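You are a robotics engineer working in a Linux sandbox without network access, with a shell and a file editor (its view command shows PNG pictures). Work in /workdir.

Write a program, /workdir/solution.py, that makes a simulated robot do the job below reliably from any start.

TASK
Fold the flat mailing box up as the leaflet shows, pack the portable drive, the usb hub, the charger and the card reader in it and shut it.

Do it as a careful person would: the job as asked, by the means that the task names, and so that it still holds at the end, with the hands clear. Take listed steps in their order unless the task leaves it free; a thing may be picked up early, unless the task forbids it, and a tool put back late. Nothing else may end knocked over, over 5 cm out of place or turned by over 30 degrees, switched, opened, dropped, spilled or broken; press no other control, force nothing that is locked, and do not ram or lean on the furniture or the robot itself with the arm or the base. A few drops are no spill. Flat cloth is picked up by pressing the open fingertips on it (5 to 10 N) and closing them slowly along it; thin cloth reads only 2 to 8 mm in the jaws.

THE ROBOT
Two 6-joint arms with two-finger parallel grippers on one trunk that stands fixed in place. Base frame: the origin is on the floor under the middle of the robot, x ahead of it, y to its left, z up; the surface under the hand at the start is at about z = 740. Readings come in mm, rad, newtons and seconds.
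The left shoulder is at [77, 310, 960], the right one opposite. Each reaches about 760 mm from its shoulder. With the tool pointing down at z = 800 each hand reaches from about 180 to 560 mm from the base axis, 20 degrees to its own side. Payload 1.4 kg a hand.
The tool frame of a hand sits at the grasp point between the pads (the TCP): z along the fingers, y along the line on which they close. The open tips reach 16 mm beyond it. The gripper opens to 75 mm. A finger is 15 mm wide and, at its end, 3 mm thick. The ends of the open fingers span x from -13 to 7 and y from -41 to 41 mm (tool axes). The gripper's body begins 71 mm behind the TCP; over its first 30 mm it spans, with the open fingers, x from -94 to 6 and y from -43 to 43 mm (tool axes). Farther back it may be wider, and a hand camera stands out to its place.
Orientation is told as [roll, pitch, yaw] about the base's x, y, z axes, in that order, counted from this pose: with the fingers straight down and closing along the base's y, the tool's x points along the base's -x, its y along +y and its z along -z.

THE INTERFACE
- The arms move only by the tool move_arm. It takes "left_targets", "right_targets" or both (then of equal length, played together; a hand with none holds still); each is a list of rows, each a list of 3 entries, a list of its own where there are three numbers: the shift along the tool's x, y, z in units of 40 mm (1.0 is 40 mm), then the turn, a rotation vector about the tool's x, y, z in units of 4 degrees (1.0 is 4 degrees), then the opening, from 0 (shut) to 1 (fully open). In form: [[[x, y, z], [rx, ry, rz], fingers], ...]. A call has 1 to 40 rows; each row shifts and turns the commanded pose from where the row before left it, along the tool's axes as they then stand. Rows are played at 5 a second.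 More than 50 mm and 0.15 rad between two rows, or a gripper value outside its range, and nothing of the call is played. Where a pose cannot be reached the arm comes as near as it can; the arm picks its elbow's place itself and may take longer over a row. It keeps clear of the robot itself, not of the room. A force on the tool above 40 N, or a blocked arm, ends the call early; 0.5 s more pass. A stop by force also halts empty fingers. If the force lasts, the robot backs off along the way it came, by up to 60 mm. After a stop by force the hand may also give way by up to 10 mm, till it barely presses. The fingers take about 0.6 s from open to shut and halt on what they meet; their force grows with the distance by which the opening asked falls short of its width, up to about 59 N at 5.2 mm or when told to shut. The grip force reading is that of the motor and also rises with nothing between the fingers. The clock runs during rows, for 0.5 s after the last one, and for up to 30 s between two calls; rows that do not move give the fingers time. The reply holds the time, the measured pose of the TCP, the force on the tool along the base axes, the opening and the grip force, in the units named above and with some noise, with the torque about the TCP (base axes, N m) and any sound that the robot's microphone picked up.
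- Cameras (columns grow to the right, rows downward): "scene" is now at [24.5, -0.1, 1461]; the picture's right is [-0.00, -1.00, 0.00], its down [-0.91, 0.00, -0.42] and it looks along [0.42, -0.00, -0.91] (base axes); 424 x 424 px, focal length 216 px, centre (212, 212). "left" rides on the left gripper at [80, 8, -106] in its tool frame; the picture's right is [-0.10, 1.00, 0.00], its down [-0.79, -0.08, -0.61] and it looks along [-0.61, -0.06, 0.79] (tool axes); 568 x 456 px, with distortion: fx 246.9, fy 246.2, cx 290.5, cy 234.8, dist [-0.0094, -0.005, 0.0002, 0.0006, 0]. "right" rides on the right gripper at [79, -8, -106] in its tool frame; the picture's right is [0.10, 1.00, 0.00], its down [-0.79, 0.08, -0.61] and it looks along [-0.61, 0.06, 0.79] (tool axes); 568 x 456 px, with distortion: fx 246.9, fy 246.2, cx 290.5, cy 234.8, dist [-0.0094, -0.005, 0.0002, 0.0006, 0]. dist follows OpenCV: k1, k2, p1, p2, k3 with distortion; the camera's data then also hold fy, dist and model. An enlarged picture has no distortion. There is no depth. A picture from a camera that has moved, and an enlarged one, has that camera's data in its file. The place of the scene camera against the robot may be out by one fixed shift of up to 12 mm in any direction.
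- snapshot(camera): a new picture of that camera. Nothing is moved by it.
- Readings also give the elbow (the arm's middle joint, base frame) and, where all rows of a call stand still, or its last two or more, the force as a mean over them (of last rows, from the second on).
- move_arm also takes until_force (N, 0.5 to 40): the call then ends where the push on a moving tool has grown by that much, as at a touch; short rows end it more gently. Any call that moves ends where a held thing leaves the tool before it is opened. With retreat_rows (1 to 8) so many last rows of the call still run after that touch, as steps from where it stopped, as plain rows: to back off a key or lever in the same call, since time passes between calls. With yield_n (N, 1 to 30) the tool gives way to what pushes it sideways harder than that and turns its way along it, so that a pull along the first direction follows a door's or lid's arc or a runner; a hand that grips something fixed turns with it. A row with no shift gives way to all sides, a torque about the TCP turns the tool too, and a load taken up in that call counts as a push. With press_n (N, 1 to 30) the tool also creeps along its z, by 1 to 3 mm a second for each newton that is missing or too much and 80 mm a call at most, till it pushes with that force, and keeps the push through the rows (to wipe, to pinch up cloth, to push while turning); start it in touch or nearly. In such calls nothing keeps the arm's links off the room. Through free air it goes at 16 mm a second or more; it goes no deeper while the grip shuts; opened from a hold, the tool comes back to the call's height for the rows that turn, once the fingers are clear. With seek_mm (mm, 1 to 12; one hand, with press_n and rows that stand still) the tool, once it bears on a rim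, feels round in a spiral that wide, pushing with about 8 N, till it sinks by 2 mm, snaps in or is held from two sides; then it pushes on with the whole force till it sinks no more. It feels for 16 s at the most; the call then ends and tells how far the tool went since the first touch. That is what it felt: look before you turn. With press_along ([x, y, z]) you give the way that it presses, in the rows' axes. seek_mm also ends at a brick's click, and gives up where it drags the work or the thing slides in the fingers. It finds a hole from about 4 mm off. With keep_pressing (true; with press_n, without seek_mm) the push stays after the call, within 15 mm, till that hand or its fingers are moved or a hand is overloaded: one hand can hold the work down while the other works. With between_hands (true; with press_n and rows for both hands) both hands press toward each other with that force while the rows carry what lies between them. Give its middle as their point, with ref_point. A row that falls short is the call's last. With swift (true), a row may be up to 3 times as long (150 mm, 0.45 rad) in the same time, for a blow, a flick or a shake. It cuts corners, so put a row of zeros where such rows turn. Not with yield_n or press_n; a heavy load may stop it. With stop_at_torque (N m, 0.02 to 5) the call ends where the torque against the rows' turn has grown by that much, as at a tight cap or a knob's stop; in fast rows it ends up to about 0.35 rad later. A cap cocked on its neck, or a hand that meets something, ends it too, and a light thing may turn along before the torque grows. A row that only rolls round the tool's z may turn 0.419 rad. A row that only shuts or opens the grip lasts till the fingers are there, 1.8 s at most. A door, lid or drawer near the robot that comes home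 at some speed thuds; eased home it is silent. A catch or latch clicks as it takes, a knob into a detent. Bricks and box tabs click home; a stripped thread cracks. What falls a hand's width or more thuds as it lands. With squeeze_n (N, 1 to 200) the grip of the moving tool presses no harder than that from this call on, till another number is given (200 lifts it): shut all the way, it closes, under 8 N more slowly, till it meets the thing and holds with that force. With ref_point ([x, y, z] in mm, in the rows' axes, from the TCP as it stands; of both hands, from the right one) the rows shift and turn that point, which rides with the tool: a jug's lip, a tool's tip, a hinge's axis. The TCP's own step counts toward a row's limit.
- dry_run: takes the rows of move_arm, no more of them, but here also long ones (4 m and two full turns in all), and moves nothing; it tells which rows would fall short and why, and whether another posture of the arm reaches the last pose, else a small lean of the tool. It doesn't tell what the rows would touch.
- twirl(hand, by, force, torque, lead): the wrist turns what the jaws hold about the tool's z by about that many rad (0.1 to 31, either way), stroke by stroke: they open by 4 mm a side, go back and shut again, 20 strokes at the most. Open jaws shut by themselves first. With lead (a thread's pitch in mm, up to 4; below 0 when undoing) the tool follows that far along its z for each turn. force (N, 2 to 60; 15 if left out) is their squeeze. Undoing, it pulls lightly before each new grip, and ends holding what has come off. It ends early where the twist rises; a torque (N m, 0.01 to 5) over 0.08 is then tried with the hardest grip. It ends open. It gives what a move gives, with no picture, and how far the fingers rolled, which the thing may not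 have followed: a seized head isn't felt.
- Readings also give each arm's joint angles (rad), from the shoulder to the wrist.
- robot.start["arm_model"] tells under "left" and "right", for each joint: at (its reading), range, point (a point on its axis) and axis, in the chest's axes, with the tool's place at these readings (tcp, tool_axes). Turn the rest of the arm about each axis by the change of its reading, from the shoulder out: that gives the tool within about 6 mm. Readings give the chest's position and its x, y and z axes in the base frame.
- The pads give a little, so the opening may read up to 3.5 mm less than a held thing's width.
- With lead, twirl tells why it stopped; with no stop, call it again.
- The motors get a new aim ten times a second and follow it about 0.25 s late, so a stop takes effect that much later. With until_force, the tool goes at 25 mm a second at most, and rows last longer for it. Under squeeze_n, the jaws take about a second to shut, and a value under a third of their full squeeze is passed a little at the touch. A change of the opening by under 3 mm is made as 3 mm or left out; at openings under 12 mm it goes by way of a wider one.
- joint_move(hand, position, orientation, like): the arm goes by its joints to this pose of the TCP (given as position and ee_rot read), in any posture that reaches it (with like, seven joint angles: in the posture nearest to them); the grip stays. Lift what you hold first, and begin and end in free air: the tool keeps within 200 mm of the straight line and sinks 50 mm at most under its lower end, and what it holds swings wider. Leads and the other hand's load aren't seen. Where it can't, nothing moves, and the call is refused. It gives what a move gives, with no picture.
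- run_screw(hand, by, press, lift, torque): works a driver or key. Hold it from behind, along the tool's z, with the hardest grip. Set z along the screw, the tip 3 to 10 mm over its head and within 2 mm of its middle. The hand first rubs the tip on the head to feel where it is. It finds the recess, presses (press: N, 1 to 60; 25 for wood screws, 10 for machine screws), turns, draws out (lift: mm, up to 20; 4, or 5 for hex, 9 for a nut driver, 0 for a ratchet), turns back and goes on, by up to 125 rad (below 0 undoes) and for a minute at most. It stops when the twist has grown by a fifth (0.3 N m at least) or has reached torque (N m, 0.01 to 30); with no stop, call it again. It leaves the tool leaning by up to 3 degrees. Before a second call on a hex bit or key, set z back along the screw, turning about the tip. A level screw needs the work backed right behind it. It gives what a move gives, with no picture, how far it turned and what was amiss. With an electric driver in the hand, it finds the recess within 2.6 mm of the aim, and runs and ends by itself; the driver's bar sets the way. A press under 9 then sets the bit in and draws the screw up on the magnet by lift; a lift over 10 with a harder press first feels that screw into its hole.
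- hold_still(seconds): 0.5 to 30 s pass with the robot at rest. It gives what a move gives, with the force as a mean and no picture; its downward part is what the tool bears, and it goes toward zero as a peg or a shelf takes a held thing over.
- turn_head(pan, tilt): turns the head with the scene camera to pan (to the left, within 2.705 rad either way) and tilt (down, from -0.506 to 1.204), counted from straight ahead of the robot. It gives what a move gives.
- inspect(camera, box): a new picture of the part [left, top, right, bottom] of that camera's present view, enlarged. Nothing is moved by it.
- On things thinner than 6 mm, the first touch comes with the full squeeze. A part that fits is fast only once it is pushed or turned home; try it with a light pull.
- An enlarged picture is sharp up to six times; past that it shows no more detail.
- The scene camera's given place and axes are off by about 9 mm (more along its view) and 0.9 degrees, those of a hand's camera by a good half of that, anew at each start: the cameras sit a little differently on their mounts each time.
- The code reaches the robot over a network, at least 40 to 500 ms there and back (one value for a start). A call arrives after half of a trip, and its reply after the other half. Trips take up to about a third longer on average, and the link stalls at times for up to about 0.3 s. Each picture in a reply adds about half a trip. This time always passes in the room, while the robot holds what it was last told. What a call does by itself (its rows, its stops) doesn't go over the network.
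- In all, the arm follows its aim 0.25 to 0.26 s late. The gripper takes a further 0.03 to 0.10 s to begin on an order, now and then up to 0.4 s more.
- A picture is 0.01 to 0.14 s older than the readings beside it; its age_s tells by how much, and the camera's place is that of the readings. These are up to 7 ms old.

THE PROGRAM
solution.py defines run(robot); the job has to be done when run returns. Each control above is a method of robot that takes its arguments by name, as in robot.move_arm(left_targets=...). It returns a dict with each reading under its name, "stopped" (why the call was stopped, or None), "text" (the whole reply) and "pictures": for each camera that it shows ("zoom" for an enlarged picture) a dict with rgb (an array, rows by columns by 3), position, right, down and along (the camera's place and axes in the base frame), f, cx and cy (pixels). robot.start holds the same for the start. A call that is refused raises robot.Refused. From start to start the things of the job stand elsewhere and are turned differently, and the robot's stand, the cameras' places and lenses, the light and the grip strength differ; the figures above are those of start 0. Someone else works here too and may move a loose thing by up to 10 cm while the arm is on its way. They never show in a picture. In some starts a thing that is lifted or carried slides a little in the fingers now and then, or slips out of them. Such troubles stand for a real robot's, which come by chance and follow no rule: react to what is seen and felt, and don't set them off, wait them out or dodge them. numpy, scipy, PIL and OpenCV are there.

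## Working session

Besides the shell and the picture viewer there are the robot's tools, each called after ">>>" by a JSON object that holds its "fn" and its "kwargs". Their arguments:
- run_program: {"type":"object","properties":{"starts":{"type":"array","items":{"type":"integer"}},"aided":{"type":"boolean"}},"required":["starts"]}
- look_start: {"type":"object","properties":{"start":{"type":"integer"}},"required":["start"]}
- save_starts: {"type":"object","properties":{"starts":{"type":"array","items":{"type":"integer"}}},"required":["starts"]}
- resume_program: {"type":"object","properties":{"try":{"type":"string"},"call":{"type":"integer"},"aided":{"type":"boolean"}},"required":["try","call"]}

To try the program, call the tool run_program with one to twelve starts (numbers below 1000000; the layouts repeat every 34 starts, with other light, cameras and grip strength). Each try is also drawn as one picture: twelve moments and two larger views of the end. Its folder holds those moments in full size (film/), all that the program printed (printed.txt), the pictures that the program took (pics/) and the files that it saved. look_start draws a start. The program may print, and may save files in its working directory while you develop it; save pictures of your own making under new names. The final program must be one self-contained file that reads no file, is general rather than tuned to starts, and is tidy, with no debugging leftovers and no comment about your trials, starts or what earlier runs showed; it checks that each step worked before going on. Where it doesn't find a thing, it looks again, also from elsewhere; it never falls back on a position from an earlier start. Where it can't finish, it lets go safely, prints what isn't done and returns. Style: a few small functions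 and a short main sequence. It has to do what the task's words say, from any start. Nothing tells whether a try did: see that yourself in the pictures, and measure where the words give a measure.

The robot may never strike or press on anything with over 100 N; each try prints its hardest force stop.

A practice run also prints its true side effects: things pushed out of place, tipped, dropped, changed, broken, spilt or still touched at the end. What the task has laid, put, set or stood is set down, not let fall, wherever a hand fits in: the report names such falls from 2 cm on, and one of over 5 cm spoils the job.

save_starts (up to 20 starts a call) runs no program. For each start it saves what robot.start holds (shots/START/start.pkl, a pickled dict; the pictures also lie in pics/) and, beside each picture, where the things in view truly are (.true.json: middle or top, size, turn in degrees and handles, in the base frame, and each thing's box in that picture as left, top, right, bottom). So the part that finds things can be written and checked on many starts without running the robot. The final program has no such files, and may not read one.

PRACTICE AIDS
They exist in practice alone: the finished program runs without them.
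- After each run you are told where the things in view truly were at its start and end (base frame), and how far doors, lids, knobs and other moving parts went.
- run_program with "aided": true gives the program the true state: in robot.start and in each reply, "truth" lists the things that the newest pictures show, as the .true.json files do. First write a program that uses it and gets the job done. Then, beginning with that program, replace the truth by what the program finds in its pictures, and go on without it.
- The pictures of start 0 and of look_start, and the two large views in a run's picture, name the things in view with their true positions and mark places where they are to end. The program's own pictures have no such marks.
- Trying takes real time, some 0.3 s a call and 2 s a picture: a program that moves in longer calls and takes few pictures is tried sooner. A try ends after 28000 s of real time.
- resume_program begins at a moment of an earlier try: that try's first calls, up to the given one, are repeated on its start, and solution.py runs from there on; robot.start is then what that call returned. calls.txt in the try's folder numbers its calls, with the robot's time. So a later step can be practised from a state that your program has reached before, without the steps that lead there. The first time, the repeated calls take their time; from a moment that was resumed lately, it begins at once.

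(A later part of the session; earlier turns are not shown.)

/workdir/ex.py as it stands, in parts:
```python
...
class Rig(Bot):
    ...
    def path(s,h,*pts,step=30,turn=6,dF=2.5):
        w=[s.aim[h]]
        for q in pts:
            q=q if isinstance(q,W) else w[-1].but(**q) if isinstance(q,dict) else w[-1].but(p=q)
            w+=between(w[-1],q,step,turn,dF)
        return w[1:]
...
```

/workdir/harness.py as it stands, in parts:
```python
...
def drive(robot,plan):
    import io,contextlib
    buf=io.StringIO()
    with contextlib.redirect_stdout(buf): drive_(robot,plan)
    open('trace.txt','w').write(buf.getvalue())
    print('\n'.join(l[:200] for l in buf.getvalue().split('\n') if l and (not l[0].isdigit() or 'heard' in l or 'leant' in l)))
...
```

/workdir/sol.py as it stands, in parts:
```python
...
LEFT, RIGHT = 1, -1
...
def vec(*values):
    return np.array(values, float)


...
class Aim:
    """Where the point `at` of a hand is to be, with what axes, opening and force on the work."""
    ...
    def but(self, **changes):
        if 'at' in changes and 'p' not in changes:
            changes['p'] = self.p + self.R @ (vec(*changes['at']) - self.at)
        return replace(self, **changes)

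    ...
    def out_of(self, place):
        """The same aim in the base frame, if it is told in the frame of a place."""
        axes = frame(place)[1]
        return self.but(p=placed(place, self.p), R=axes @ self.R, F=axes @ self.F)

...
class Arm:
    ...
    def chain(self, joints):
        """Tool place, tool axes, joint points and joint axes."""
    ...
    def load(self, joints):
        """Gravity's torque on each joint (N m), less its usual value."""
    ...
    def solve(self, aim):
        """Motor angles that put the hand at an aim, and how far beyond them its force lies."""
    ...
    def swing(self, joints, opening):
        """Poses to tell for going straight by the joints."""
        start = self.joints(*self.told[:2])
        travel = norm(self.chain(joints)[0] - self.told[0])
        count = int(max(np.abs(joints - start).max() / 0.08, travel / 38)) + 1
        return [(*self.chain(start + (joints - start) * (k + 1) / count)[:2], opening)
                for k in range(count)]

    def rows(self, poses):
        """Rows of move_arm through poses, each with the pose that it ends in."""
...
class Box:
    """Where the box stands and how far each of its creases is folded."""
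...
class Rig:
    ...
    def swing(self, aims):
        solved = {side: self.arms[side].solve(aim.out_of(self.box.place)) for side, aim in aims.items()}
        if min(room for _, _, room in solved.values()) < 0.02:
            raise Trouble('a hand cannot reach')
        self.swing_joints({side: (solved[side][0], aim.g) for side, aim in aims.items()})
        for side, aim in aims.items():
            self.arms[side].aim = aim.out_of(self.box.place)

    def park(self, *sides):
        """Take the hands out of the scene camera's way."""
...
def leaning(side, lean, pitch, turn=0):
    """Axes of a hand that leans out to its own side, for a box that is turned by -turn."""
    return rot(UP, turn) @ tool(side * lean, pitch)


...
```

View /workdir/tmp/a.png

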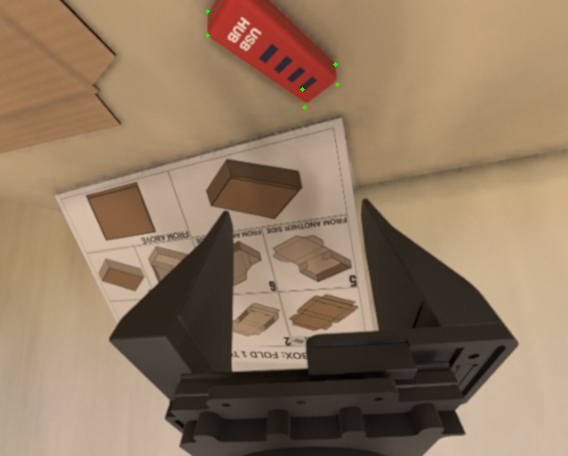

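>>> {"fn": "run_program", "kwargs": {"starts": [3,5,2,7], "aided": true}}

```text
start 3: the program ran to its end; ended at 542 s after 300 calls; force stops 0; side effects: none; picture: runs/079_start3/film.png
truly, at the start (base frame, mm): flat mailing box middle [348.0, 3.0, 741.0], turned -66.0 degrees; portable drive middle [285.0, 271.0, 748.0], turned -176.0 degrees; flat mailing box inside top [350.0, 4.0, 743.0], turned -66.0 degrees; usb hub middle [583.0, 273.0, 749.0], turned -127.0 degrees; charger middle [342.0, -235.0, 750.0], turned 131.0 degrees; card reader middle [574.0, -212.0, 748.0], turned 97.0 degrees; flat mailing box left back ear middle [383.0, 154.0, 741.0], turned to 0.0 degrees (shut 90.0, open 0.0); flat mailing box right front ear middle [311.0, -150.0, 741.0], turned to -0.0 degrees (shut 90.0, open 0.0); flat mailing box right side middle [399.0, -110.0, 741.0], turned to 0.0 degrees (shut 90.0, open 0.0); flat mailing box left side middle [297.0, 116.0, 741.0], turned to 0.0 degrees (shut 90.0, open 0.0); flat mailing box left lid wing middle [472.0, 183.0, 741.0], turned to 0.0 degrees (shut 90.0, open 0.0); flat mailing box back wall middle [434.0, 41.0, 741.0], turned to -0.0 degrees (shut 90.0, open 0.0); flat mailing box right back ear middle [484.0, -72.0, 741.0], turned to 0.0 degrees (shut 90.0, open 0.0); flat mailing box front wall middle [262.0, -36.0, 741.0], turned to -0.0 degrees (shut 90.0, open 0.0); flat mailing box wall top middle [239.0, -46.0, 741.0], turned to -0.0 degrees (shut 90.0, open 0.0); flat mailing box left front ear middle [209.0, 77.0, 741.0], turned to -0.0 degrees (shut 90.0, open 0.0)
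truly, at the end (base frame, mm): flat mailing box middle [355.0, -3.0, 741.0], turned -90.0 degrees; portable drive middle [285.0, 271.0, 748.0], turned -176.0 degrees; flat mailing box inside top [357.0, -3.0, 743.0], turned -90.0 degrees; usb hub middle [583.0, 273.0, 749.0], turned -127.0 degrees; charger middle [342.0, -235.0, 750.0], turned 131.0 degrees; card reader middle [574.0, -212.0, 748.0], turned 97.0 degrees; air bulb middle [245.0, 485.0, 784.0], turned -90.0 degrees; key brush middle [245.0, 545.0, 781.0], turned -90.0 degrees; purple cloth middle [446.0, 396.0, 760.0], its own corners [[392.0, 322.0, 742.0], [460.0, 369.0, 741.0], [571.0, 391.0, 741.0], [341.0, 477.0, 741.0]], 31% lying open; lens pen middle [245.0, 605.0, 773.0], turned -90.0 degrees; flat mailing box right side middle [355.0, -109.0, 764.0], turned to 76.3 degrees (shut 90.0, open 0.0); flat mailing box right front ear middle [281.0, -82.0, 770.0], turned to 78.9 degrees (shut 90.0, open 0.0); flat mailing box left side middle [356.0, 102.0, 764.0], turned to 81.2 degrees (shut 90.0, open 0.0); supply tester middle [170.0, -660.0, 751.0], turned -176.0 degrees; flat mailing box left front ear middle [284.0, 75.0, 768.0], turned to 82.6 degrees (shut 90.0, open 0.0); flat mailing box right back ear middle [422.0, -85.0, 769.0], turned to 93.0 degrees (shut 90.0, open 0.0)
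truly, parts that move: flat mailing box left back ear turns from 90 (shut) to 0 (open) degrees: 0 at the start, -41.4 to 172 on the way, 92.5 at the end; flat mailing box right front ear turns from 90 (shut) to 0 (open) degrees: -0 at the start, -29.1 to 152.4 on the way, 78.9 at the end; flat mailing box right side turns from 90 (shut) to 0 (open) degrees: 0 at the start, 0 to 147.8 on the way, 76.3 at the end; flat mailing box left side turns from 90 (shut) to 0 (open) degrees: 0 at the start, 0 to 151.3 on the way, 81.2 at the end; flat mailing box left lid wing turns from 90 (shut) to 0 (open) degrees: 0 at the start, 0 to 0.2 on the way, 0.2 at the end; flat mailing box back wall turns from 90 (shut) to 0 (open) degrees: -0 at the start, -0 to 0.2 on the way, 0 at the end; flat mailing box right back ear turns from 90 (shut) to 0 (open) degrees: 0 at the start, -29.1 to 172 on the way, 93 at the end; flat mailing box front wall turns from 90 (shut) to 0 (open) degrees: -0 at the start, -0 to 0.1 on the way, 0.1 at the end
work 1 [351.   0.   0.]
   TROUBLE in play: a pose was out of reach
folding the front wall up: a pose was out of reach
   TROUBLE in play: a pose was out of reach
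folding the front wall up: a pose was out of reach
   TROUBLE in play: a pose was out of reach
folding the front wall up: a pose was out of reach
   TROUBLE in play: a pose was out of reach
folding the front wall up: a pose was out of reach
ENDED GiveUp('folding the front wall up') [('plan', 6), ('fold_tray', 1680), ('ensure', 1657)]
end t=541 calls=300 real=866 cpu=36

start 5: the program ran to its end; ended at 938 s after 498 calls; force stops 0; side effects: none; picture: runs/079_start5/film.png
truly, at the start (base frame, mm): flat mailing box middle [388.0, -51.0, 741.0], turned -98.0 degrees; portable drive middle [416.0, 201.0, 748.0], turned -176.0 degrees; flat mailing box inside top [389.0, -51.0, 743.0], turned -98.0 degrees; usb hub middle [665.0, 155.0, 749.0], turned -63.0 degrees; charger middle [440.0, -249.0, 750.0], turned 108.0 degrees; card reader middle [304.0, -256.0, 748.0], turned 10.0 degrees; flat mailing box left front ear middle [308.0, 85.0, 741.0], turned to -0.0 degrees (shut 90.0, open 0.0); flat mailing box left side middle [404.0, 72.0, 741.0], turned to 0.0 degrees (shut 90.0, open 0.0); flat mailing box right side middle [371.0, -174.0, 741.0], turned to 0.0 degrees (shut 90.0, open 0.0); flat mailing box right front ear middle [276.0, -161.0, 741.0], turned to -0.0 degrees (shut 90.0, open 0.0); flat mailing box front wall middle [294.0, -39.0, 741.0], turned to -0.0 degrees (shut 90.0, open 0.0); flat mailing box wall top middle [269.0, -35.0, 741.0], turned to -0.0 degrees (shut 90.0, open 0.0); flat mailing box inner wall middle [243.0, -32.0, 741.0], turned to -0.0 degrees (shut 90.0, open 0.0); flat mailing box right back ear middle [464.0, -186.0, 741.0], turned to 0.0 degrees (shut 90.0, open 0.0); flat mailing box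 left back ear middle [497.0, 60.0, 741.0], turned to 0.0 degrees (shut 90.0, open 0.0); flat mailing box back wall middle [481.0, -63.0, 741.0], turned to -0.0 degrees (shut 90.0, open 0.0)
truly, at the end (base frame, mm): flat mailing box middle [345.0, 9.0, 741.0], turned -86.0 degrees; portable drive middle [345.0, 64.0, 751.0], turned -86.0 degrees; flat mailing box inside top [347.0, 9.0, 743.0], turned -86.0 degrees; usb hub middle [348.0, 11.0, 752.0], turned -86.0 degrees; charger middle [380.0, -43.0, 753.0], turned -176.0 degrees; card reader middle [326.0, -52.0, 751.0], turned 4.0 degrees; air bulb middle [295.0, 435.0, 784.0], turned -90.0 degrees; key brush middle [295.0, 495.0, 781.0], turned -90.0 degrees; lens pen middle [295.0, 555.0, 773.0], turned -90.0 degrees; purple cloth middle [496.0, 346.0, 760.0], its own corners [[442.0, 272.0, 742.0], [510.0, 319.0, 741.0], [621.0, 341.0, 741.0], [391.0, 427.0, 741.0]], 31% lying open; flat mailing box left side middle [339.0, 110.0, 764.0], turned to 91.0 degrees (shut 90.0, open 0.0); supply tester middle [220.0, -710.0, 751.0], turned -176.0 degrees; flat mailing box right side middle [352.0, -93.0, 764.0], turned to 89.2 degrees (shut 90.0, open 0.0); flat mailing box left back ear middle [408.0, 89.0, 763.0], turned to 93.0 degrees (shut 90.0, open 0.0); kit tray middle [476.0, 590.0, 753.0], turned -90.0 degrees; flat mailing box right front ear middle [282.0, -68.0, 764.0], turned to 89.6 degrees (shut 90.0, open 0.0)
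truly, parts that move: flat mailing box left front ear turns from 90 (shut) to 0 (open) degrees: -0 at the start, -37.9 to 153 on the way, 89.6 at the end; flat mailing box left side turns from 90 (shut) to 0 (open) degrees: 0 at the start, 0 to 150.2 on the way, 91 at the end; flat mailing box right side turns from 90 (shut) to 0 (open) degrees: 0 at the start, 0 to 152.8 on the way, 89.2 at the end; flat mailing box right front ear turns from 90 (shut) to 0 (open) degrees: -0 at the start, -46.6 to 153.8 on the way, 89.6 at the end; flat mailing box front wall turns from 90 (shut) to 0 (open) degrees: -0 at the start, -0 to 98.1 on the way, 89.4 at the end; flat mailing box wall top turns from 90 (shut) to 0 (open) degrees: -0 at the start, -0 to 97.6 on the way, 88.7 at the end; flat mailing box inner wall turns from 90 (shut) to 0 (open) degrees: -0 at the start, -0 to 111.3 on the way, 90.4 at the end; flat mailing box right back ear turns from 90 (shut) to 0 (open) degrees: 0 at the start, -46.6 to 172.1 on the way, 88.6 at the end
work -1 [372. -50.   0.]
313 roll_front:1230 r[-70 -66 7] lag[1 -4 0] F[-2 0 12] o9.1 IW=99 WT=82 @364,-29,-1 tilt1  heard: click, click
folding the lid wings: the right hand is not where it should be
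folding the lid wings: the right hand is not where it should be
folding the lid wings: the right hand is not where it should be
folding the lid wings: the right hand is not where it should be
ENDED GiveUp('folding the lid wings') [('plan', 8), ('shut_box', 1693), ('ensure', 1657)]
end t=937 calls=498 real=1461 cpu=61

start 2: the program ran to its end; ended at 883 s after 461 calls; force stops 1, the hardest at 40 N; side effects: none; picture: runs/079_start2/film.png
truly, at the start (base frame, mm): flat mailing box middle [443.0, -112.0, 741.0], turned -82.0 degrees; portable drive middle [369.0, 210.0, 748.0], turned 43.0 degrees; flat mailing box inside top [445.0, -112.0, 743.0], turned -82.0 degrees; usb hub middle [612.0, 113.0, 749.0], turned 172.0 degrees; charger middle [606.0, -281.0, 750.0], turned -168.0 degrees; card reader middle [329.0, -325.0, 748.0], turned 160.0 degrees; flat mailing box right front ear middle [363.0, -248.0, 741.0], turned to -0.0 degrees (shut 90.0, open 0.0); flat mailing box wall top middle [324.0, -128.0, 741.0], turned to -0.0 degrees (shut 90.0, open 0.0); flat mailing box front wall middle [350.0, -124.0, 741.0], turned to -0.0 degrees (shut 90.0, open 0.0); flat mailing box inner wall middle [299.0, -131.0, 741.0], turned to 0.0 degrees (shut 90.0, open 0.0); flat mailing box right side middle [459.0, -235.0, 741.0], turned to 0.0 degrees (shut 90.0, open 0.0); flat mailing box left front ear middle [331.0, -2.0, 741.0], turned to -0.0 degrees (shut 90.0, open 0.0); flat mailing box left side middle [427.0, 11.0, 741.0], turned to 0.0 degrees (shut 90.0, open 0.0); flat mailing box right back ear middle [552.0, -223.0, 741.0], turned to 0.0 degrees (shut 90.0, open 0.0); flat mailing box back wall middle [537.0, -100.0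, 741.0], turned to -0.0 degrees (shut 90.0, open 0.0); flat mailing box left back ear middle [520.0, 23.0, 741.0], turned to 0.0 degrees (shut 90.0, open 0.0)
truly, at the end (base frame, mm): flat mailing box middle [337.0, 18.0, 741.0], turned -100.0 degrees; portable drive middle [369.0, 210.0, 748.0], turned 43.0 degrees; flat mailing box inside top [339.0, 18.0, 743.0], turned -100.0 degrees; usb hub middle [506.0, 179.0, 749.0], turned 171.0 degrees; charger middle [606.0, -281.0, 750.0], turned -168.0 degrees; card reader middle [329.0, -325.0, 748.0], turned 160.0 degrees; key brush middle [295.0, 445.0, 781.0], turned -90.0 degrees; air bulb middle [295.0, 385.0, 784.0], turned -90.0 degrees; lens pen middle [295.0, 505.0, 773.0], turned -90.0 degrees; purple cloth middle [496.0, 296.0, 760.0], its own corners [[442.0, 222.0, 742.0], [510.0, 269.0, 741.0], [621.0, 291.0, 741.0], [391.0, 377.0, 741.0]], 31% lying open; flat mailing box left front ear middle [279.0, 106.0, 767.0], turned to 81.5 degrees (shut 90.0, open 0.0); flat mailing box left side middle [355.0, 121.0, 764.0], turned to 82.9 degrees (shut 90.0, open 0.0); flat mailing box right side middle [319.0, -87.0, 764.0], turned to 77.5 degrees (shut 90.0, open 0.0); kit tray middle [476.0, 540.0, 753.0], turned -90.0 degrees; flat mailing box right front ear middle [252.0, -47.0, 770.0], turned to 80.7 degrees (shut 90.0, open 0.0); flat mailing box right back ear middle [389.0, -74.0, 769.0], turned to 92.9 degrees (shut 90.0, open 0.0)
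truly, parts that move: flat mailing box right front ear turns from 90 (shut) to 0 (open) degrees: -0 at the start, -36.9 to 156 on the way, 80.7 at the end; flat mailing box wall top turns from 90 (shut) to 0 (open) degrees: -0 at the start, -0.6 to 1.9 on the way, 1 at the end; flat mailing box front wall turns from 90 (shut) to 0 (open) degrees: -0 at the start, -0 to 13.8 on the way, 8.6 at the end; flat mailing box inner wall turns from 90 (shut) to 0 (open) degrees: 0 at the start, -0.1 to 0.8 on the way, 0.8 at the end; flat mailing box right side turns from 90 (shut) to 0 (open) degrees: 0 at the start, 0 to 149.9 on the way, 77.5 at the end; flat mailing box left front ear turns from 90 (shut) to 0 (open) degrees: -0 at the start, -42 to 157.2 on the way, 81.5 at the end; flat mailing box left side turns from 90 (shut) to 0 (open) degrees: 0 at the start, 0 to 151.4 on the way, 82.9 at the end; flat mailing box right back ear turns from 90 (shut) to 0 (open) degrees: 0 at the start, -36.8 to 172.1 on the way, 92.9 at the end
work -1 [372. -50.   0.]
moving the charger: it is not where it was
moving the charger: it is not where it was
moving the charger: it is not where it was
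moving the charger: it is not where it was
moving the charger: it is not where it was
moving the charger: it is not where it was
moving the charger: it is not where it was
moving the charger: it is not where it was
moving the charger: it is not where it was
moving the charger: it is not where it was
moving the charger: it is not where it was
moving the charger: it is not where it was
   TROUBLE in play: stopped in row 3 (left hand): the force on the tool passed its limit at 40 N (the readings are from after the stop); the commanded pose is now the measured one
folding the side walls up: stopped in row 3 (left hand): the force on the tool passed its limit at 40 N (the readings are from after the stop); the commanded pose is now the measured one
moving the charger: it is not where it was
moving the charger: it is not where it was
moving the charger: it is not where it was
moving the charger: it is not where it was
   TROUBLE in play: a pose was out of reach
folding the front wall up: a pose was out of reach
   TROUBLE in play: a pose was out of reach
folding the front wall up: a pose was out of reach
   TROUBLE in play: a pose was out of reach
folding the front wall up: a pose was out of reach
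   TROUBLE in play: a pose was out of reach
   TROUBLE in play: stopped in row 5 (right hand): the arm was blocked (hand on something outside); the commanded pose is now the measured one
folding the front wall up: stopped in row 5 (right hand): the arm was blocked (hand on something outside); the commanded pose is now the measured one
ENDED GiveUp('folding the front wall up') [('plan', 6), ('fold_tray', 1680), ('ensure', 1657)]
end t=882 calls=460 real=1299 cpu=84

start 7: the program ran to its end; ended at 519 s after 297 calls; force stops 0; side effects: none; picture: runs/079_start7/film.png
truly, at the start (base frame, mm): flat mailing box middle [451.0, -150.0, 741.0], turned -85.0 degrees; portable drive middle [338.0, 90.0, 748.0], turned 36.0 degrees; flat mailing box inside top [453.0, -150.0, 743.0], turned -85.0 degrees; usb hub middle [635.0, 104.0, 749.0], turned 156.0 degrees; charger middle [346.0, -340.0, 750.0], turned 169.0 degrees; card reader middle [501.0, -372.0, 748.0], turned -123.0 degrees; flat mailing box left front ear middle [344.0, -35.0, 741.0], turned to -0.0 degrees (shut 90.0, open 0.0); flat mailing box right front ear middle [365.0, -282.0, 741.0], turned to -0.0 degrees (shut 90.0, open 0.0); flat mailing box inner wall middle [306.0, -163.0, 741.0], turned to 0.0 degrees (shut 90.0, open 0.0); flat mailing box wall top middle [331.0, -161.0, 741.0], turned to -0.0 degrees (shut 90.0, open 0.0); flat mailing box front wall middle [357.0, -158.0, 741.0], turned to -0.0 degrees (shut 90.0, open 0.0); flat mailing box left side middle [440.0, -27.0, 741.0], turned to 0.0 degrees (shut 90.0, open 0.0); flat mailing box right side middle [462.0, -274.0, 741.0], turned to 0.0 degrees (shut 90.0, open 0.0); flat mailing box left back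 ear middle [534.0, -19.0, 741.0], turned to 0.0 degrees (shut 90.0, open 0.0); flat mailing box right back ear middle [555.0, -266.0, 741.0], turned to 0.0 degrees (shut 90.0, open 0.0); flat mailing box back wall middle [545.0, -142.0, 741.0], turned to -0.0 degrees (shut 90.0, open 0.0)
truly, at the end (base frame, mm): flat mailing box middle [343.0, -12.0, 742.0], turned -95.0 degrees; portable drive middle [339.0, 192.0, 748.0], turned 36.0 degrees; flat mailing box inside top [345.0, -12.0, 743.0], turned -95.0 degrees; usb hub middle [512.0, 146.0, 749.0], turned 146.0 degrees; charger middle [346.0, -340.0, 750.0], turned 169.0 degrees; card reader middle [501.0, -372.0, 748.0], turned -123.0 degrees; key brush middle [295.0, 395.0, 781.0], turned -90.0 degrees; lens pen middle [295.0, 455.0, 773.0], turned -90.0 degrees; air bulb middle [295.0, 335.0, 784.0], turned -90.0 degrees; flat mailing box right side middle [335.0, -119.0, 764.0], turned to 76.0 degrees (shut 90.0, open 0.0); flat mailing box right front ear middle [264.0, -86.0, 770.0], turned to 79.4 degrees (shut 90.0, open 0.0); purple cloth middle [496.0, 246.0, 760.0], its own corners [[443.0, 172.0, 741.0], [510.0, 219.0, 741.0], [621.0, 241.0, 741.0], [391.0, 327.0, 741.0]], 31% lying open; kit tray middle [476.0, 490.0, 753.0], turned -90.0 degrees; flat mailing box right back ear middle [426.0, -135.0, 761.0], turned to -19.6 degrees (shut 90.0, open 0.0); flat mailing box left side middle [352.0, 93.0, 764.0], turned to 80.2 degrees (shut 90.0, open 0.0); flat mailing box left front ear middle [277.0, 71.0, 768.0], turned to 79.8 degrees (shut 90.0, open 0.0)
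truly, parts that move: flat mailing box left front ear turns from 90 (shut) to 0 (open) degrees: -0 at the start, -32.6 to 155 on the way, 79.8 at the end; flat mailing box right front ear turns from 90 (shut) to 0 (open) degrees: -0 at the start, -32.2 to 154 on the way, 79.4 at the end; flat mailing box inner wall turns from 90 (shut) to 0 (open) degrees: 0 at the start, 0 to 0 on the way, -0 at the end; flat mailing box wall top turns from 90 (shut) to 0 (open) degrees: -0 at the start, -0 to -0 on the way, -0 at the end; flat mailing box front wall turns from 90 (shut) to 0 (open) degrees: -0 at the start, -0 to 0.3 on the way, -0 at the end; flat mailing box left side turns from 90 (shut) to 0 (open) degrees: 0 at the start, 0 to 148.7 on the way, 80.2 at the end; flat mailing box right side turns from 90 (shut) to 0 (open) degrees: 0 at the start, 0 to 148.6 on the way, 76 at the end; flat mailing box left back ear turns from 90 (shut) to 0 (open) degrees: 0 at the start, -32.6 to 0.1 on the way, -22.7 at the end
work -1 [372. -50.   0.]
   TROUBLE in play: a pose was out of reach
folding the front wall up: a pose was out of reach
   TROUBLE in play: a pose was out of reach
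folding the front wall up: a pose was out of reach
   TROUBLE in play: a pose was out of reach
folding the front wall up: a pose was out of reach
   TROUBLE in play: a pose was out of reach
folding the front wall up: a pose was out of reach
   TROUBLE in play: a pose was out of reach
ENDED GiveUp('folding the front wall up') [('plan', 6), ('fold_tray', 1680), ('ensure', 1657)]
end t=519 calls=296 real=811 cpu=42
```

```bash
cd /workdir; for s in 3 7; do grep -n "TROUBLE" -B7 -A2 runs/079_start$s/trace.txt | cut -c1-260 | head -12; echo; done;  grep -n "TROUBLE" -B6 -A3 runs/079_start2/trace.txt | cut -c1-260 | head -60
```

```text
86-248 pinch_back_ear:1110 r[77 -90 25] lag[0 1 2] F[-2 -1 0] o41.1 RBE=93 RS=76 
87-249 pinch_back_ear:1111 r[76 -90 71] lag[1 1 0] F[-1 0 -1] o41.1  
88-250 release_wall:1001 l[11 106 78] lag[-1 -2 0] F[0 1 -1] o30.0 LS=81 
89-252 t452 LOOK q0.77 [348.   -1.8  -0.6] true-[ 8.  -0.2  0.6] RFE=80(79) RBE=90(nan) RS=78(76) 0.8s
90-254 hold_down:959 l[0 34 9] lag[0 -1 2] F[0 1 1]  
91-255 hold_down:960 l[-4 38 -4] lag[4 -5 7] F[0 1 24]  
92-257 come_down:969 r[-153 -109 8] lag[2 3 2] F[-1 0 1]  
93:   TROUBLE in play: a pose was out of reach
94-258 touch_table:975 r[-157 -114 1] lag[0 0 0] F[0 0 1]   right hand out of reach, approached as far as the arm can: row 2 (row 2: the arm would meet the robot's body; short by 8.0 mm and 0.017 rad)
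95-folding the front wall up: a pose was out of reach
96-259 let_go:700 l[-7 58 105] lag[7 -25 -103] F[0 0 -1]  
97-261 let_go:700 r[-157 -122 114] lag[0 7 -113] F[0 -1 -1]  

78-241 turn_ear:1090 r[-30 -93 29] lag[-5 5 0] F[2 1 1] o5.5 RFE=154 RS=77 
79-242 turn_ear:1092 r[-71 -71 80] lag[-1 0 -4] F[0 1 -1] o30.0 RFE=80 
80-243 release_wall:1001 l[8 101 79] lag[2 2 -1] F[0 -1 -1] o30.0 LS=81 
81-245 t427 LOOK q0.68 [367.8 -60.5   0.1] true-[ 7.2 -1.5 -0.1] RFE=84(80) RBE=88(-20) RS=78(76) 1.0s
82-247 hold_down:959 l[-5 34 9] lag[5 -1 3] F[-1 1 1]  
83-248 hold_down:960 l[-8 38 -2] lag[8 -5 4] F[0 2 28]  
84-250 come_down:969 r[-152 -109 11] lag[0 3 -1] F[1 -1 1]  
85:   TROUBLE in play: a pose was out of reach
86-251 touch_table:975 r[-152 -110 -4] lag[0 0 0] F[0 0 1]   right hand out of reach, approached as far as the arm can: row 3 (row 3: the arm would meet the robot's body; short by 5.0 mm and 0.017 rad)
87-folding the front wall up: a pose was out of reach
88-252 let_go:700 l[-14 54 107] lag[14 -21 -105] F[-2 0 0]  
89-254 let_go:700 r[-153 -117 113] lag[1 7 -116] F[0 0 -1]  

83-moving the charger: it is not where it was
84-283 let_go:700 r[202 -229 223] lag[28 2 -113] F[-2 0 -2] o75.0  
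85-286 t485 LOOK q0.80 [373.8 -54.   -0.1] true-[5.2 0.  0.1]  0.2s
86-289 hold_down:959 r[-3 -58 10] lag[3 0 2] F[0 -1 1]  
87-290 hold_down:960 r[-8 -61 -1] lag[8 3 4] F[0 -1 23]  
88-292 come_down:969 l[-1 155 9] lag[1 0 1] F[0 1 0]  
89:   TROUBLE in play: stopped in row 3 (left hand): the force on the tool passed its limit at 40 N (the readings are from after the stop); the commanded pose is now the measured one
90-293 touch_table:975 l[-5 159 2] lag[0 0 0] F[-1 0 0]   stopped in row 3 (left hand): the force on the tool passed its limit at 40 N (the readings are from after the stop); the commanded pose is now the measured one
91-folding the side walls up: stopped in row 3 (left hand): the force on the tool passed its limit at 40 N (the readings are from after the stop); the commanded pose is now the measured one
92-294 let_go:700 l[-8 161 114] lag[3 -2 -112] F[0 0 -1]  
--
164-404 release_wall:1001 l[11 105 78] lag[-1 -1 0] F[0 0 0] o30.0  
165-406 t774 LOOK q0.72 [372.  -52.   -0.5] true-[6.  1.  0.5] RFE=84(81) RBE=87(94) RS=79(77) 1.1s
166-408 hold_down:959 l[0 36 11] lag[0 -3 1] F[0 0 0]  
167-409 hold_down:960 l[-4 40 -4] lag[4 -7 7] F[1 -1 25]  
168-411 come_down:969 r[-153 -106 9] lag[1 0 1] F[0 -1 1]  
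169-412 touch_table:975 r[-152 -103 -4] lag[1 2 4] F[-1 0 1]  
170:   TROUBLE in play: a pose was out of reach
171-413 raise_front:1151 r[-152 -103 -4] lag[0 0 0] F[-1 -2 1] l[-6 36 -2] lag[0 0 0] F[0 2 26]   right hand out of reach, approached as far as the arm can: row 1 (row 1: the arm would meet the robot's body; short by 4.0 mm and 0.017 rad)
172-folding the front wall up: a pose was out of reach
173-414 let_go:700 l[-37 86 40] lag[30 -50 -42] F[0 0 0] @361,-23,-2 
--
175-419 t799 LOOK q0.74 [355.5 -23.8  -2. ] true-[5.5 0.8 0. ] FW=-2(nan) 0.5s
176-420 t799 LOOK q0.78 [355.2 -23.8  -1.8] true-[ 5.8  0.8 -0.2] FW=-2(nan) 0.3s
177-422 hold_down:959 l[-2 34 11] lag[2 -1 1] F[0 0 0]  
178-423 hold_down:960 l[-6 39 -3] lag[6 -6 6] F[1 0 24]  
179-425 come_down:969 r[-152 -108 9] lag[1 2 1] F[0 0 0]  
180-426 touch_table:975 r[-152 -105 -5] lag[0 4 5] F[0 -1 0]  
181:   TROUBLE in play: a pose was out of reach
182-427 raise_front:1151 r[-144 -97 -4] lag[0 0 0] F[-1 -1 0] l[-8 35 -1] lag[0 0 0] F[2 2 24]   right hand out of reach, approached as far as the arm can: row 2 (row 2: the arm would meet the robot's body; short by 10.0 mm and 0.035 rad)
183-folding the front wall up: a pose was out of reach
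184-428 let_go:700 l[-36 80 49] lag[28 -45 -51] F[-1 1 -1] @351,-4,-3 
185-430 let_go:700 r[-145 -106 110] lag[2 9 -115] F[0 0 -1]  
186-433 t825 LOOK q0.69 [345.5  -4.2  -2.9] true-[ 5.5  0.2 -0.1] FW=5(nan) 0.4s
187-435 hold_down:959 l[-1 34 11] lag[1 -1 1] F[-1 -1 1]  
188-436 hold_down:960 l[-5 37 -3] lag[5 -4 5] F[2 0 24]  
189-438 come_down:969 r[-153 -108 8] lag[1 2 2] F[-1 -1 2]  
190-439 touch_table:975 r[-151 -107 -5] lag[0 6 5] F[0 -1 0]  
191:   TROUBLE in play: a pose was out of reach
192-440 raise_front:1151 r[-144 -96 -4] lag[0 0 0] F[0 -2 2] l[-7 34 -1] lag[0 0 0] F[0 2 25]   right hand out of reach, approached as far as the arm can: row 2 (row 2: the arm would meet the robot's body; short by 3.0 mm and 0.017 rad)
193-folding the front wall up: a pose was out of reach
194-441 let_go:700 l[-34 78 54] lag[27 -44 -55] F[-1 0 -1] @342,14,-4 
195:   TROUBLE in play: a pose was out of reach
196-443 let_go:700 r[-141 -91 -4] lag[0 0 0] F[1 -1 0]   right hand out of reach, approached as far as the arm can: row 1 (row 1: the arm would meet the robot's body; short by 5.0 mm and 0.017 rad)
197-445 t849 LOOK q0.65 [337.   13.2  -4.4] true-[5.  0.8 0.4] FW=12(nan) 0.7s
198-447 hold_down:959 l[-1 34 11] lag[1 -1 1] F[0 0 0]  
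199-448 hold_down:960 l[-4 37 -2] lag[4 -4 4] F[0 0 24]  
200-450 come_down:969 r[-152 -102 8] lag[1 -4 2] F[0 0 0]  
201-451 touch_table:975 r[-152 -101 -5] lag[0 0 5] F[0 -1 1]  
202-452 raise_front:1151 r[-150 -83 -1] lag[-1 -14 -1] F[-3 -9 1] l[-3 37 -1] lag[3 -4 4] F[0 7 26] @340,16,-7 
203-453 raise_front:1152 r[-152 -77 17] lag[2 -20 -5] F[-3 -8 -4] FW=14 WT=2 @338,18,-9 
204:   TROUBLE in play: stopped in row 5 (right hand): the arm was blocked (hand on something outside); the commanded pose is now the measured one
205-454 raise_front:1154 r[-149 -86 33] lag[0 0 0] F[0 1 0] FW=9  stopped in row 5 (right hand): the arm was blocked (hand on something outside); the commanded pose is now the measured one
206-folding the front wall up: stopped in row 5 (right hand): the arm was blocked (hand on something outside); the commanded pose is now the measured one
207-455 let_go:700 l[11 56 164] lag[-11 -23 -161] F[0 0 0]  
```

```bash
cd /workdir && grep -h "LOOK" runs/079_start7/trace.txt | cut -c1-150; grep -h "HOVER\|WEAK" runs/079_start[257]/trace.txt | cut -c1-150 | uniq -f1 | head -20; grep -n "lid wings" -B16 -A3 runs/079_start5/trace.txt | cut -c1-200 | head -44
```

```text
4 t5 LOOK q0.72 [ 473.5 -162.5    5.1] true-[-22.5  12.5  -0.1]  0.3s
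5 t5 LOOK q0.85 [ 475.  -162.5    5.1] true-[-24.   12.5  -0.1]  0.3s
73 t98 LOOK q0.85 [ 475.  -162.5    5.1] true-[-24.   12.5  -0.1]  0.2s
141 t183 LOOK q0.85 [ 475.  -162.5    5.1] true-[-24.   12.5  -0.1]  0.2s
157 t206 LOOK q0.85 [ 446.5 -147.1    5.2] true-[ 4.5 -2.9 -0.2]  0.2s
167 t226 LOOK q0.85 [ 446.5 -147.1    5.1] true-[ 4.5 -2.9 -0.1]  0.2s
184 t270 LOOK q0.84 [ 446.5 -147.1    5.2] true-[ 4.5 -2.9 -0.2] RS=80(80) RFE=-20(-20) RBE=92(nan) 0.7s
193 t287 LOOK q0.72 [370.  -53.8   0. ] true-[ 6.  -2.2  0. ]  0.3s
210 t330 LOOK q0.73 [369.  -54.8   0. ] true-[ 7.  -2.2  0. ] LS=80(nan) LFE=-26(-23) LBE=130(nan) 0.8s
228 t378 LOOK q0.74 [369.2 -57.2   0.3] true-[ 6.8 -2.8 -0.3] LFE=84(nan) LBE=130(nan) LS=76(nan) 0.8s
245 t427 LOOK q0.68 [367.8 -60.5   0.1] true-[ 7.2 -1.5 -0.1] RFE=84(80) RBE=88(-20) RS=78(76) 1.0s
257 t450 LOOK q0.68 [368.2 -60.5   0.3] true-[ 6.8 -2.5 -0.3] FW=-8(nan) 0.4s
270 t473 LOOK q0.71 [351.2 -35.8  -0.4] true-[ 6.8 -2.2 -0.6] FW=0(nan) 0.5s
271 t473 LOOK q0.74 [350.5 -36.2  -0.4] true-[ 7.5 -1.8 -0.6] FW=4(nan) 0.3s
284 t497 LOOK q0.67 [343.8 -22.8  -2.3] true-[ 6.2 -2.2 -0.7] FW=8(nan) 0.6s
296 t519 LOOK q0.65 [336.8 -10.5  -4.2] true-[ 6.2 -1.5 -0.8] FW=14(nan) 0.5s
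146 HOVER usb hub q0.65 [611.  109.   83.2] d[ 0. -3.  0.] err[ 4 -4  2]
156 HOVER charger q0.58 [ 601.  -280.   101.2] d[-3.  2. 21.] err[0 1 0]
165 HOVER charger q0.57 [ 600.5 -279.   102. ] d[-3.5  3.  21.8] err[-1  2  1]
174 HOVER charger q0.59 [ 600.5 -279.   102. ] d[-3.5  3.  21.8] err[-1  3  1]
183 HOVER charger q0.58 [ 600.5 -279.5  102. ] d[-3.5  2.5 21.8] err[-1  2  1]
206 WEAK charger q0.62 [ 602. -283.   81.] d err[  1  -2 -21]
209 HOVER charger q0.52 [ 601. -280.  102.] d[-1.  3. 21.] err[0 1 0]
215 WEAK charger q0.62 [ 602. -283.   81.] d err[  1  -2 -21]
218 HOVER charger q0.53 [ 601.5 -280.   102. ] d[-0.5  3.  21. ] err[0 1 0]
224 WEAK charger q0.62 [ 602. -283.   81.] d err[  1  -2 -21]
227 HOVER charger q0.52 [ 601.  -280.   102.8] d[-1.   3.  21.8] err[0 1 0]
233 WEAK charger q0.62 [ 602. -283.   81.] d err[  1  -2 -21]
236 HOVER charger q0.53 [ 601.  -279.5  102. ] d[-1.   3.5 21. ] err[0 2 0]
242 WEAK charger q0.62 [ 602. -283.   81.] d err[  1  -2 -21]
254 HOVER charger q0.51 [ 601.  -279.   102.8] d[-3.   3.  22.5] err[0 2 1]
263 HOVER charger q0.51 [ 601.  -279.5  102. ] d[-3.   2.5 21.8] err[0 2 0]
269 WEAK charger q0.62 [ 602. -283.   81.] d err[  1  -2 -21]
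272 HOVER charger q0.52 [ 601. -280.  102.] d[-1.  3. 21.] err[0 1 0]
281 HOVER charger q0.52 [ 601.  -279.5  102.8] d[-3.   2.5 22.5] err[0 2 1]
319 HOVER charger q0.52 [ 601.5 -279.5  102.8] d[-2.5  2.5 22.5] err[0 2 1]
232-432 sweep:1537 l[191 105 30] lag[-1 5 -9] F[1 5 -1] LLW=63 dri:352,56,12,y-91 
233-433 sweep:1537 l[191 90 33] lag[-1 6 -4] F[0 4 0] LLW=97 
234-434 sweep:1537 l[190 84 30] lag[0 -1 -3] F[-2 4 3] LLW=110 
235-435 sweep:1537 l[190 77 27] lag[0 0 -3] F[0 3 3] LLW=124 
236-436 sweep:1537 l[190 73 22] lag[0 0 -3] F[-3 3 2] LLW=138 
237-437 sweep:1537 l[189 72 21] lag[1 1 -2] F[0 1 4] LLW=141 
238-438 fold_flap:1563 l[183 72 0] lag[7 -4 7] F[1 0 21] LLW=172 
239-439 fold_flap:1569 l[190 105 67] lag[0 -1 3] F[0 -1 -1] LLW=95 
240-440 lift_off:964 r[185 -46 82] lag[-5 1 -2] F[2 1 0] BW=4 
241-442 t828 LOOK q0.85 [349.  -12.   -1.8] true-[-2.  13.  -0.2] LLW=93(nan) BW=4(nan) 0.8s
242-445 come_down:969 r[190 -146 20] lag[0 0 0] F[-2 -1 0]  
243-446 fold_flap:1552 r[190 -128 6] lag[0 1 2] F[0 0 0] hub:350,4,12,y-91 
244-447 fold_flap:1553 l[178 47 31] lag[2 -2 1] F[0 0 0]  
245-448 fold_flap:1554 l[173 48 2] lag[7 -3 0] F[-4 2 7] r[191 -126 6] lag[-1 -1 2] F[0 -1 -2] RLW=9 BW=0 @347,3,0 dri:350,59,12,y-90 cha:378,-51,14,y-180 rea:324,-56,12,y0 
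246-449 fold_flap:1556 l[169 49 -3] lag[11 -4 5] F[-2 0 18] r[190 -112 16] lag[0 -15 -8] F[1 0 0] RLW=0 
247-450 sweep:1537 r[193 -76 57] lag[-3 -30 -33] F[0 -1 -1]  
248:folding the lid wings: the right hand is not where it should be
249-451 let_go:700 l[141 64 96] lag[39 -19 -94] F[-1 1 0] BW=4 
250-453 let_go:700 r[184 -109 149] lag[6 3 -125] F[0 -1 0]  
251-456 t855 LOOK q0.85 [348.5  -9.8  -0.3] true-[-1.5 12.8  0.3] RLW=-3(nan) BW=4(nan) 0.9s
252-459 come_down:969 r[191 -149 19] lag[-1 3 1] F[-1 0 1]  
253-460 fold_flap:1552 r[189 -129 6] lag[1 2 2] F[0 -1 0]  
254-461 fold_flap:1553 l[178 45 32] lag[2 0 0] F[0 0 1]  
255-462 fold_flap:1554 l[173 48 2] lag[7 -3 0] F[-1 2 6] r[190 -127 8] lag[0 0 0] F[0 -1 1] BW=0 @347,5,1 dri:348,60,11,y-89 hub:349,7,12,y-89 cha:378,-48,13,y-179 
256-463 fold_flap:1556 l[169 49 -4] lag[11 -4 6] F[-1 1 18] r[187 -114 14] lag[3 -13 -6] F[1 -1 0]  
257-464 sweep:1537 r[192 -82 55] lag[-2 -27 -33] F[1 1 -1]  
258:folding the lid wings: the right hand is not where it should be
259-465 let_go:700 l[143 63 96] lag[37 -18 -94] F[1 0 0] BW=4 
260-467 let_go:700 r[181 -122 150] lag[9 12 -128] F[1 1 0]  
261-470 t883 LOOK q0.85 [348.2  -8.    0.8] true-[-1.2 13.   0.2] RLW=-2(nan) BW=4(nan) 0.5s
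262-473 come_down:969 r[191 -148 18] lag[-1 2 2] F[0 0 1]  
263-474 fold_flap:1552 r[191 -131 8] lag[-1 4 0] F[0 -1 0] rea:325,-55,11,y2 
264-475 fold_flap:1553 l[180 47 32] lag[0 -2 0] F[-1 0 2]  
265-476 fold_flap:1554 l[171 50 1] lag[9 -5 1] F[-2 2 6] r[191 -125 9] lag[-1 -2 -1] F[1 0 0] BW=0 @346,7,2 dri:347,63,11,y-87 hub:349,9,12,y-87 cha:379,-45,13,y-177 
266-477 fold_flap:1556 l[168 52 -3] lag[12 -7 5] F[-1 1 19] r[188 -115 16] lag[2 -12 -8] F[0 0 0]  
267-478 sweep:1537 r[191 -79 51] lag[-1 -28 -29] F[-1 0 0]  
268:folding the lid wings: the right hand is not where it should be
269-479 let_go:700 l[140 65 100] lag[40 -20 -98] F[-1 0 -1] BW=4 
270-481 let_go:700 r[180 -118 145] lag[10 10 -123] F[0 0 0]  
271-484 t910 LOOK q0.86 [348.   -5.8   2.3] true-[-2.  12.8 -0.3] RLW=-3(nan) BW=4(nan) 0.6s
272-487 come_down:969 r[190 -147 17] lag[0 1 3] F[1 0 -1]  
273-488 fold_flap:1552 r[190 -129 6] lag[0 2 2] F[1 -1 -1]  
274-489 fold_flap:1553 l[180 45 31] lag[0 0 1] F[0 0 1]  
275-490 fold_flap:1554 l[173 48 2] lag[7 -3 0] F[-2 0 3] r[189 -125 7] lag[1 -2 1] F[2 0 0] BW=0 @345,9,4 rea:326,-52,11,y4 
```

```bash
cd /workdir && cat showfit.py; cat evalfit.py; python3 - <<'E'
import pickle,sys,cv2
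sys.path.insert(0,'/workdir')
from sol import *
L=pickle.load(open('runs/079_start7/looks.pkl','rb'))
ims=[cv2.resize(l['pic']['rgb'][...,::-1],None,fx=1.5,fy=1.5,interpolation=cv2.INTER_CUBIC) for l in L if l['unknown']][:4]
print([l['pic']['rgb'].shape for l in L][:3])
cv2.imwrite('tmp/a.png',np.vstack([np.hstack(ims[:2]),np.hstack(ims[2:])]))
E
```

```text
import sys; sys.path.insert(0,'/workdir')
from harness import *
import harness
def draw(v,box,col,im,s=1):
    for so in box.solids():
        px=np.int32((v.project(so[:len(so)//2])+0.5)*s*16-8); cv2.polylines(im,[px],True,col,1,cv2.LINE_AA,4)
def load(run,k):
    L=pickle.load(open(glob.glob(f'runs/{run}_*/looks.pkl')[0],'rb'))[k]; v=View(L['pic']); v.camera=L['camera']; return L,v
if __name__=='__main__':
    ims=[]
    for k in sys.argv[2:]:
        L,v=load(sys.argv[1],int(k)); b=copy.deepcopy(L['prior']); q=harness._fit(b,v,L['unknown'],L['moved'])
        print(k,q,b.place,{n:b.folds[n] for n in L['unknown']},v.light.shape)
        im=np.uint8(np.clip(v.picture['rgb']*1.5,0,255)); c=np.repeat(np.uint8(card_map(v)*120+128)[...,None],3,2).copy(); draw(v,b,(255,0,0),c); ims.append(np.hstack([im,c]))
    cv2.imwrite('tmp/a.png',np.vstack(ims)[...,::-1])
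from showfit import *
for run in sys.argv[1:]:
    Ls=pickle.load(open(glob.glob(f'runs/{run}_*/looks.pkl')[0],'rb')); known={}
    for k,L in enumerate(Ls):
        v=View(L['pic']); v.camera=L['camera']; b=copy.deepcopy(L['prior']); q=harness._fit(b,v,L['unknown'],L['moved'])
        print(run,k,f'{q:.2f}',L['place']-b.place if L['place'] is not None else '',' '.join(f"{SHORT[n]}={b.folds[n]:.0f}({L['folds'].get(n,np.nan):.0f})" for n in L['unknown']))
[(424, 424, 3), (424, 424, 3), (424, 424, 3)]
```

View /workdir/tmp/a.png

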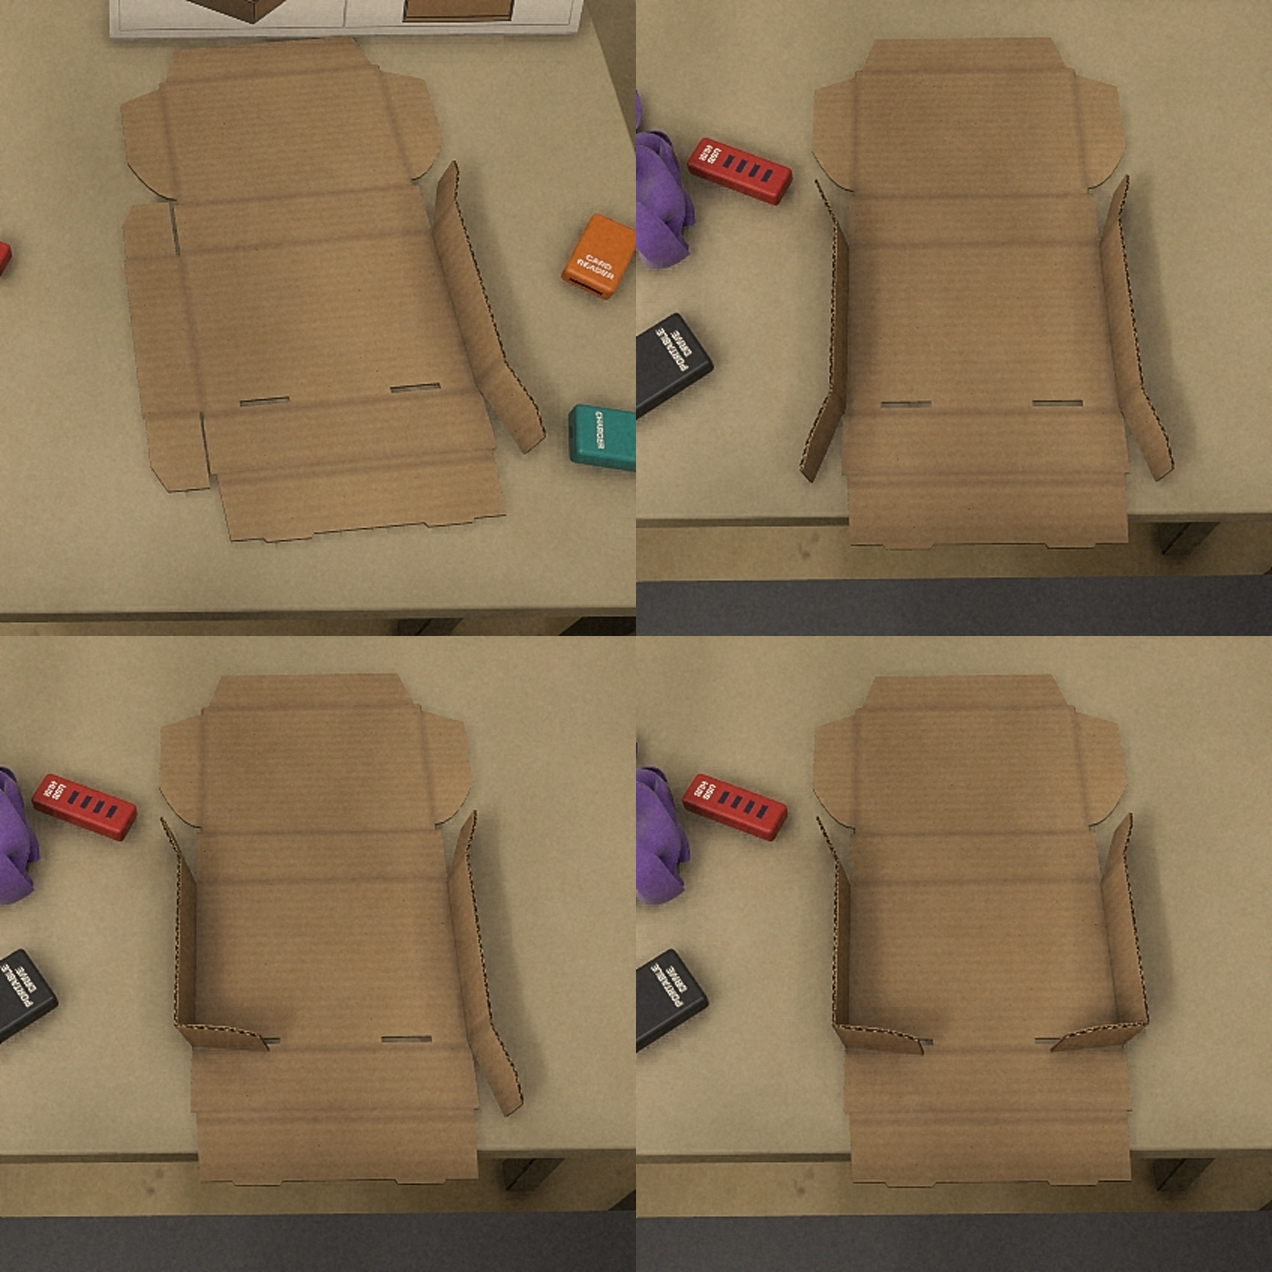

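```bash
cd /workdir && cat > solution.py <<'E'
import sys; sys.path.insert(0,'/workdir')
from harness import *
import re
def plan(rig):
    VERBOSE[0]=0
    rig.box=Box((0,0,0)); rig.park(); arm=rig.arms[RIGHT]; out=[]
    for y in (-150,-70):
     for lean in (8,-4):
      for pitch in (0,7,14,21,28):
        a=Aim((200,y,50),leaning(RIGHT,lean,pitch)); rig.swing({RIGHT:a})
        for x in (185,200,215,230,245):
            way=[a.but(p=(x,y,50)),*[a.but(p=(x,y,z)) for z in np.arange(30,-45,-2)]]
            poses=[(*arm.chain(arm.solve(w.out_of(rig.box.place))[0])[:2],0) for w in way]
            t=rig.robot.robot.dry_run(right_targets=[r for r,_ in arm.rows(poses)][:40])['text']
            m=re.search(r'row (\d+)',t); k=int(m.group(1))-1 if m else None
            if k is not None:
                p,R,_=poses[k]; out.append((p,R)); print('P',y,lean,pitch,x,way[k].p[2],p+R@vec(82,0,-108),'body' in t)
    pickle.dump(out,open('plate.pkl','wb'))
def run(robot): drive(robot,plan)
E
```

```text
(no output)
```

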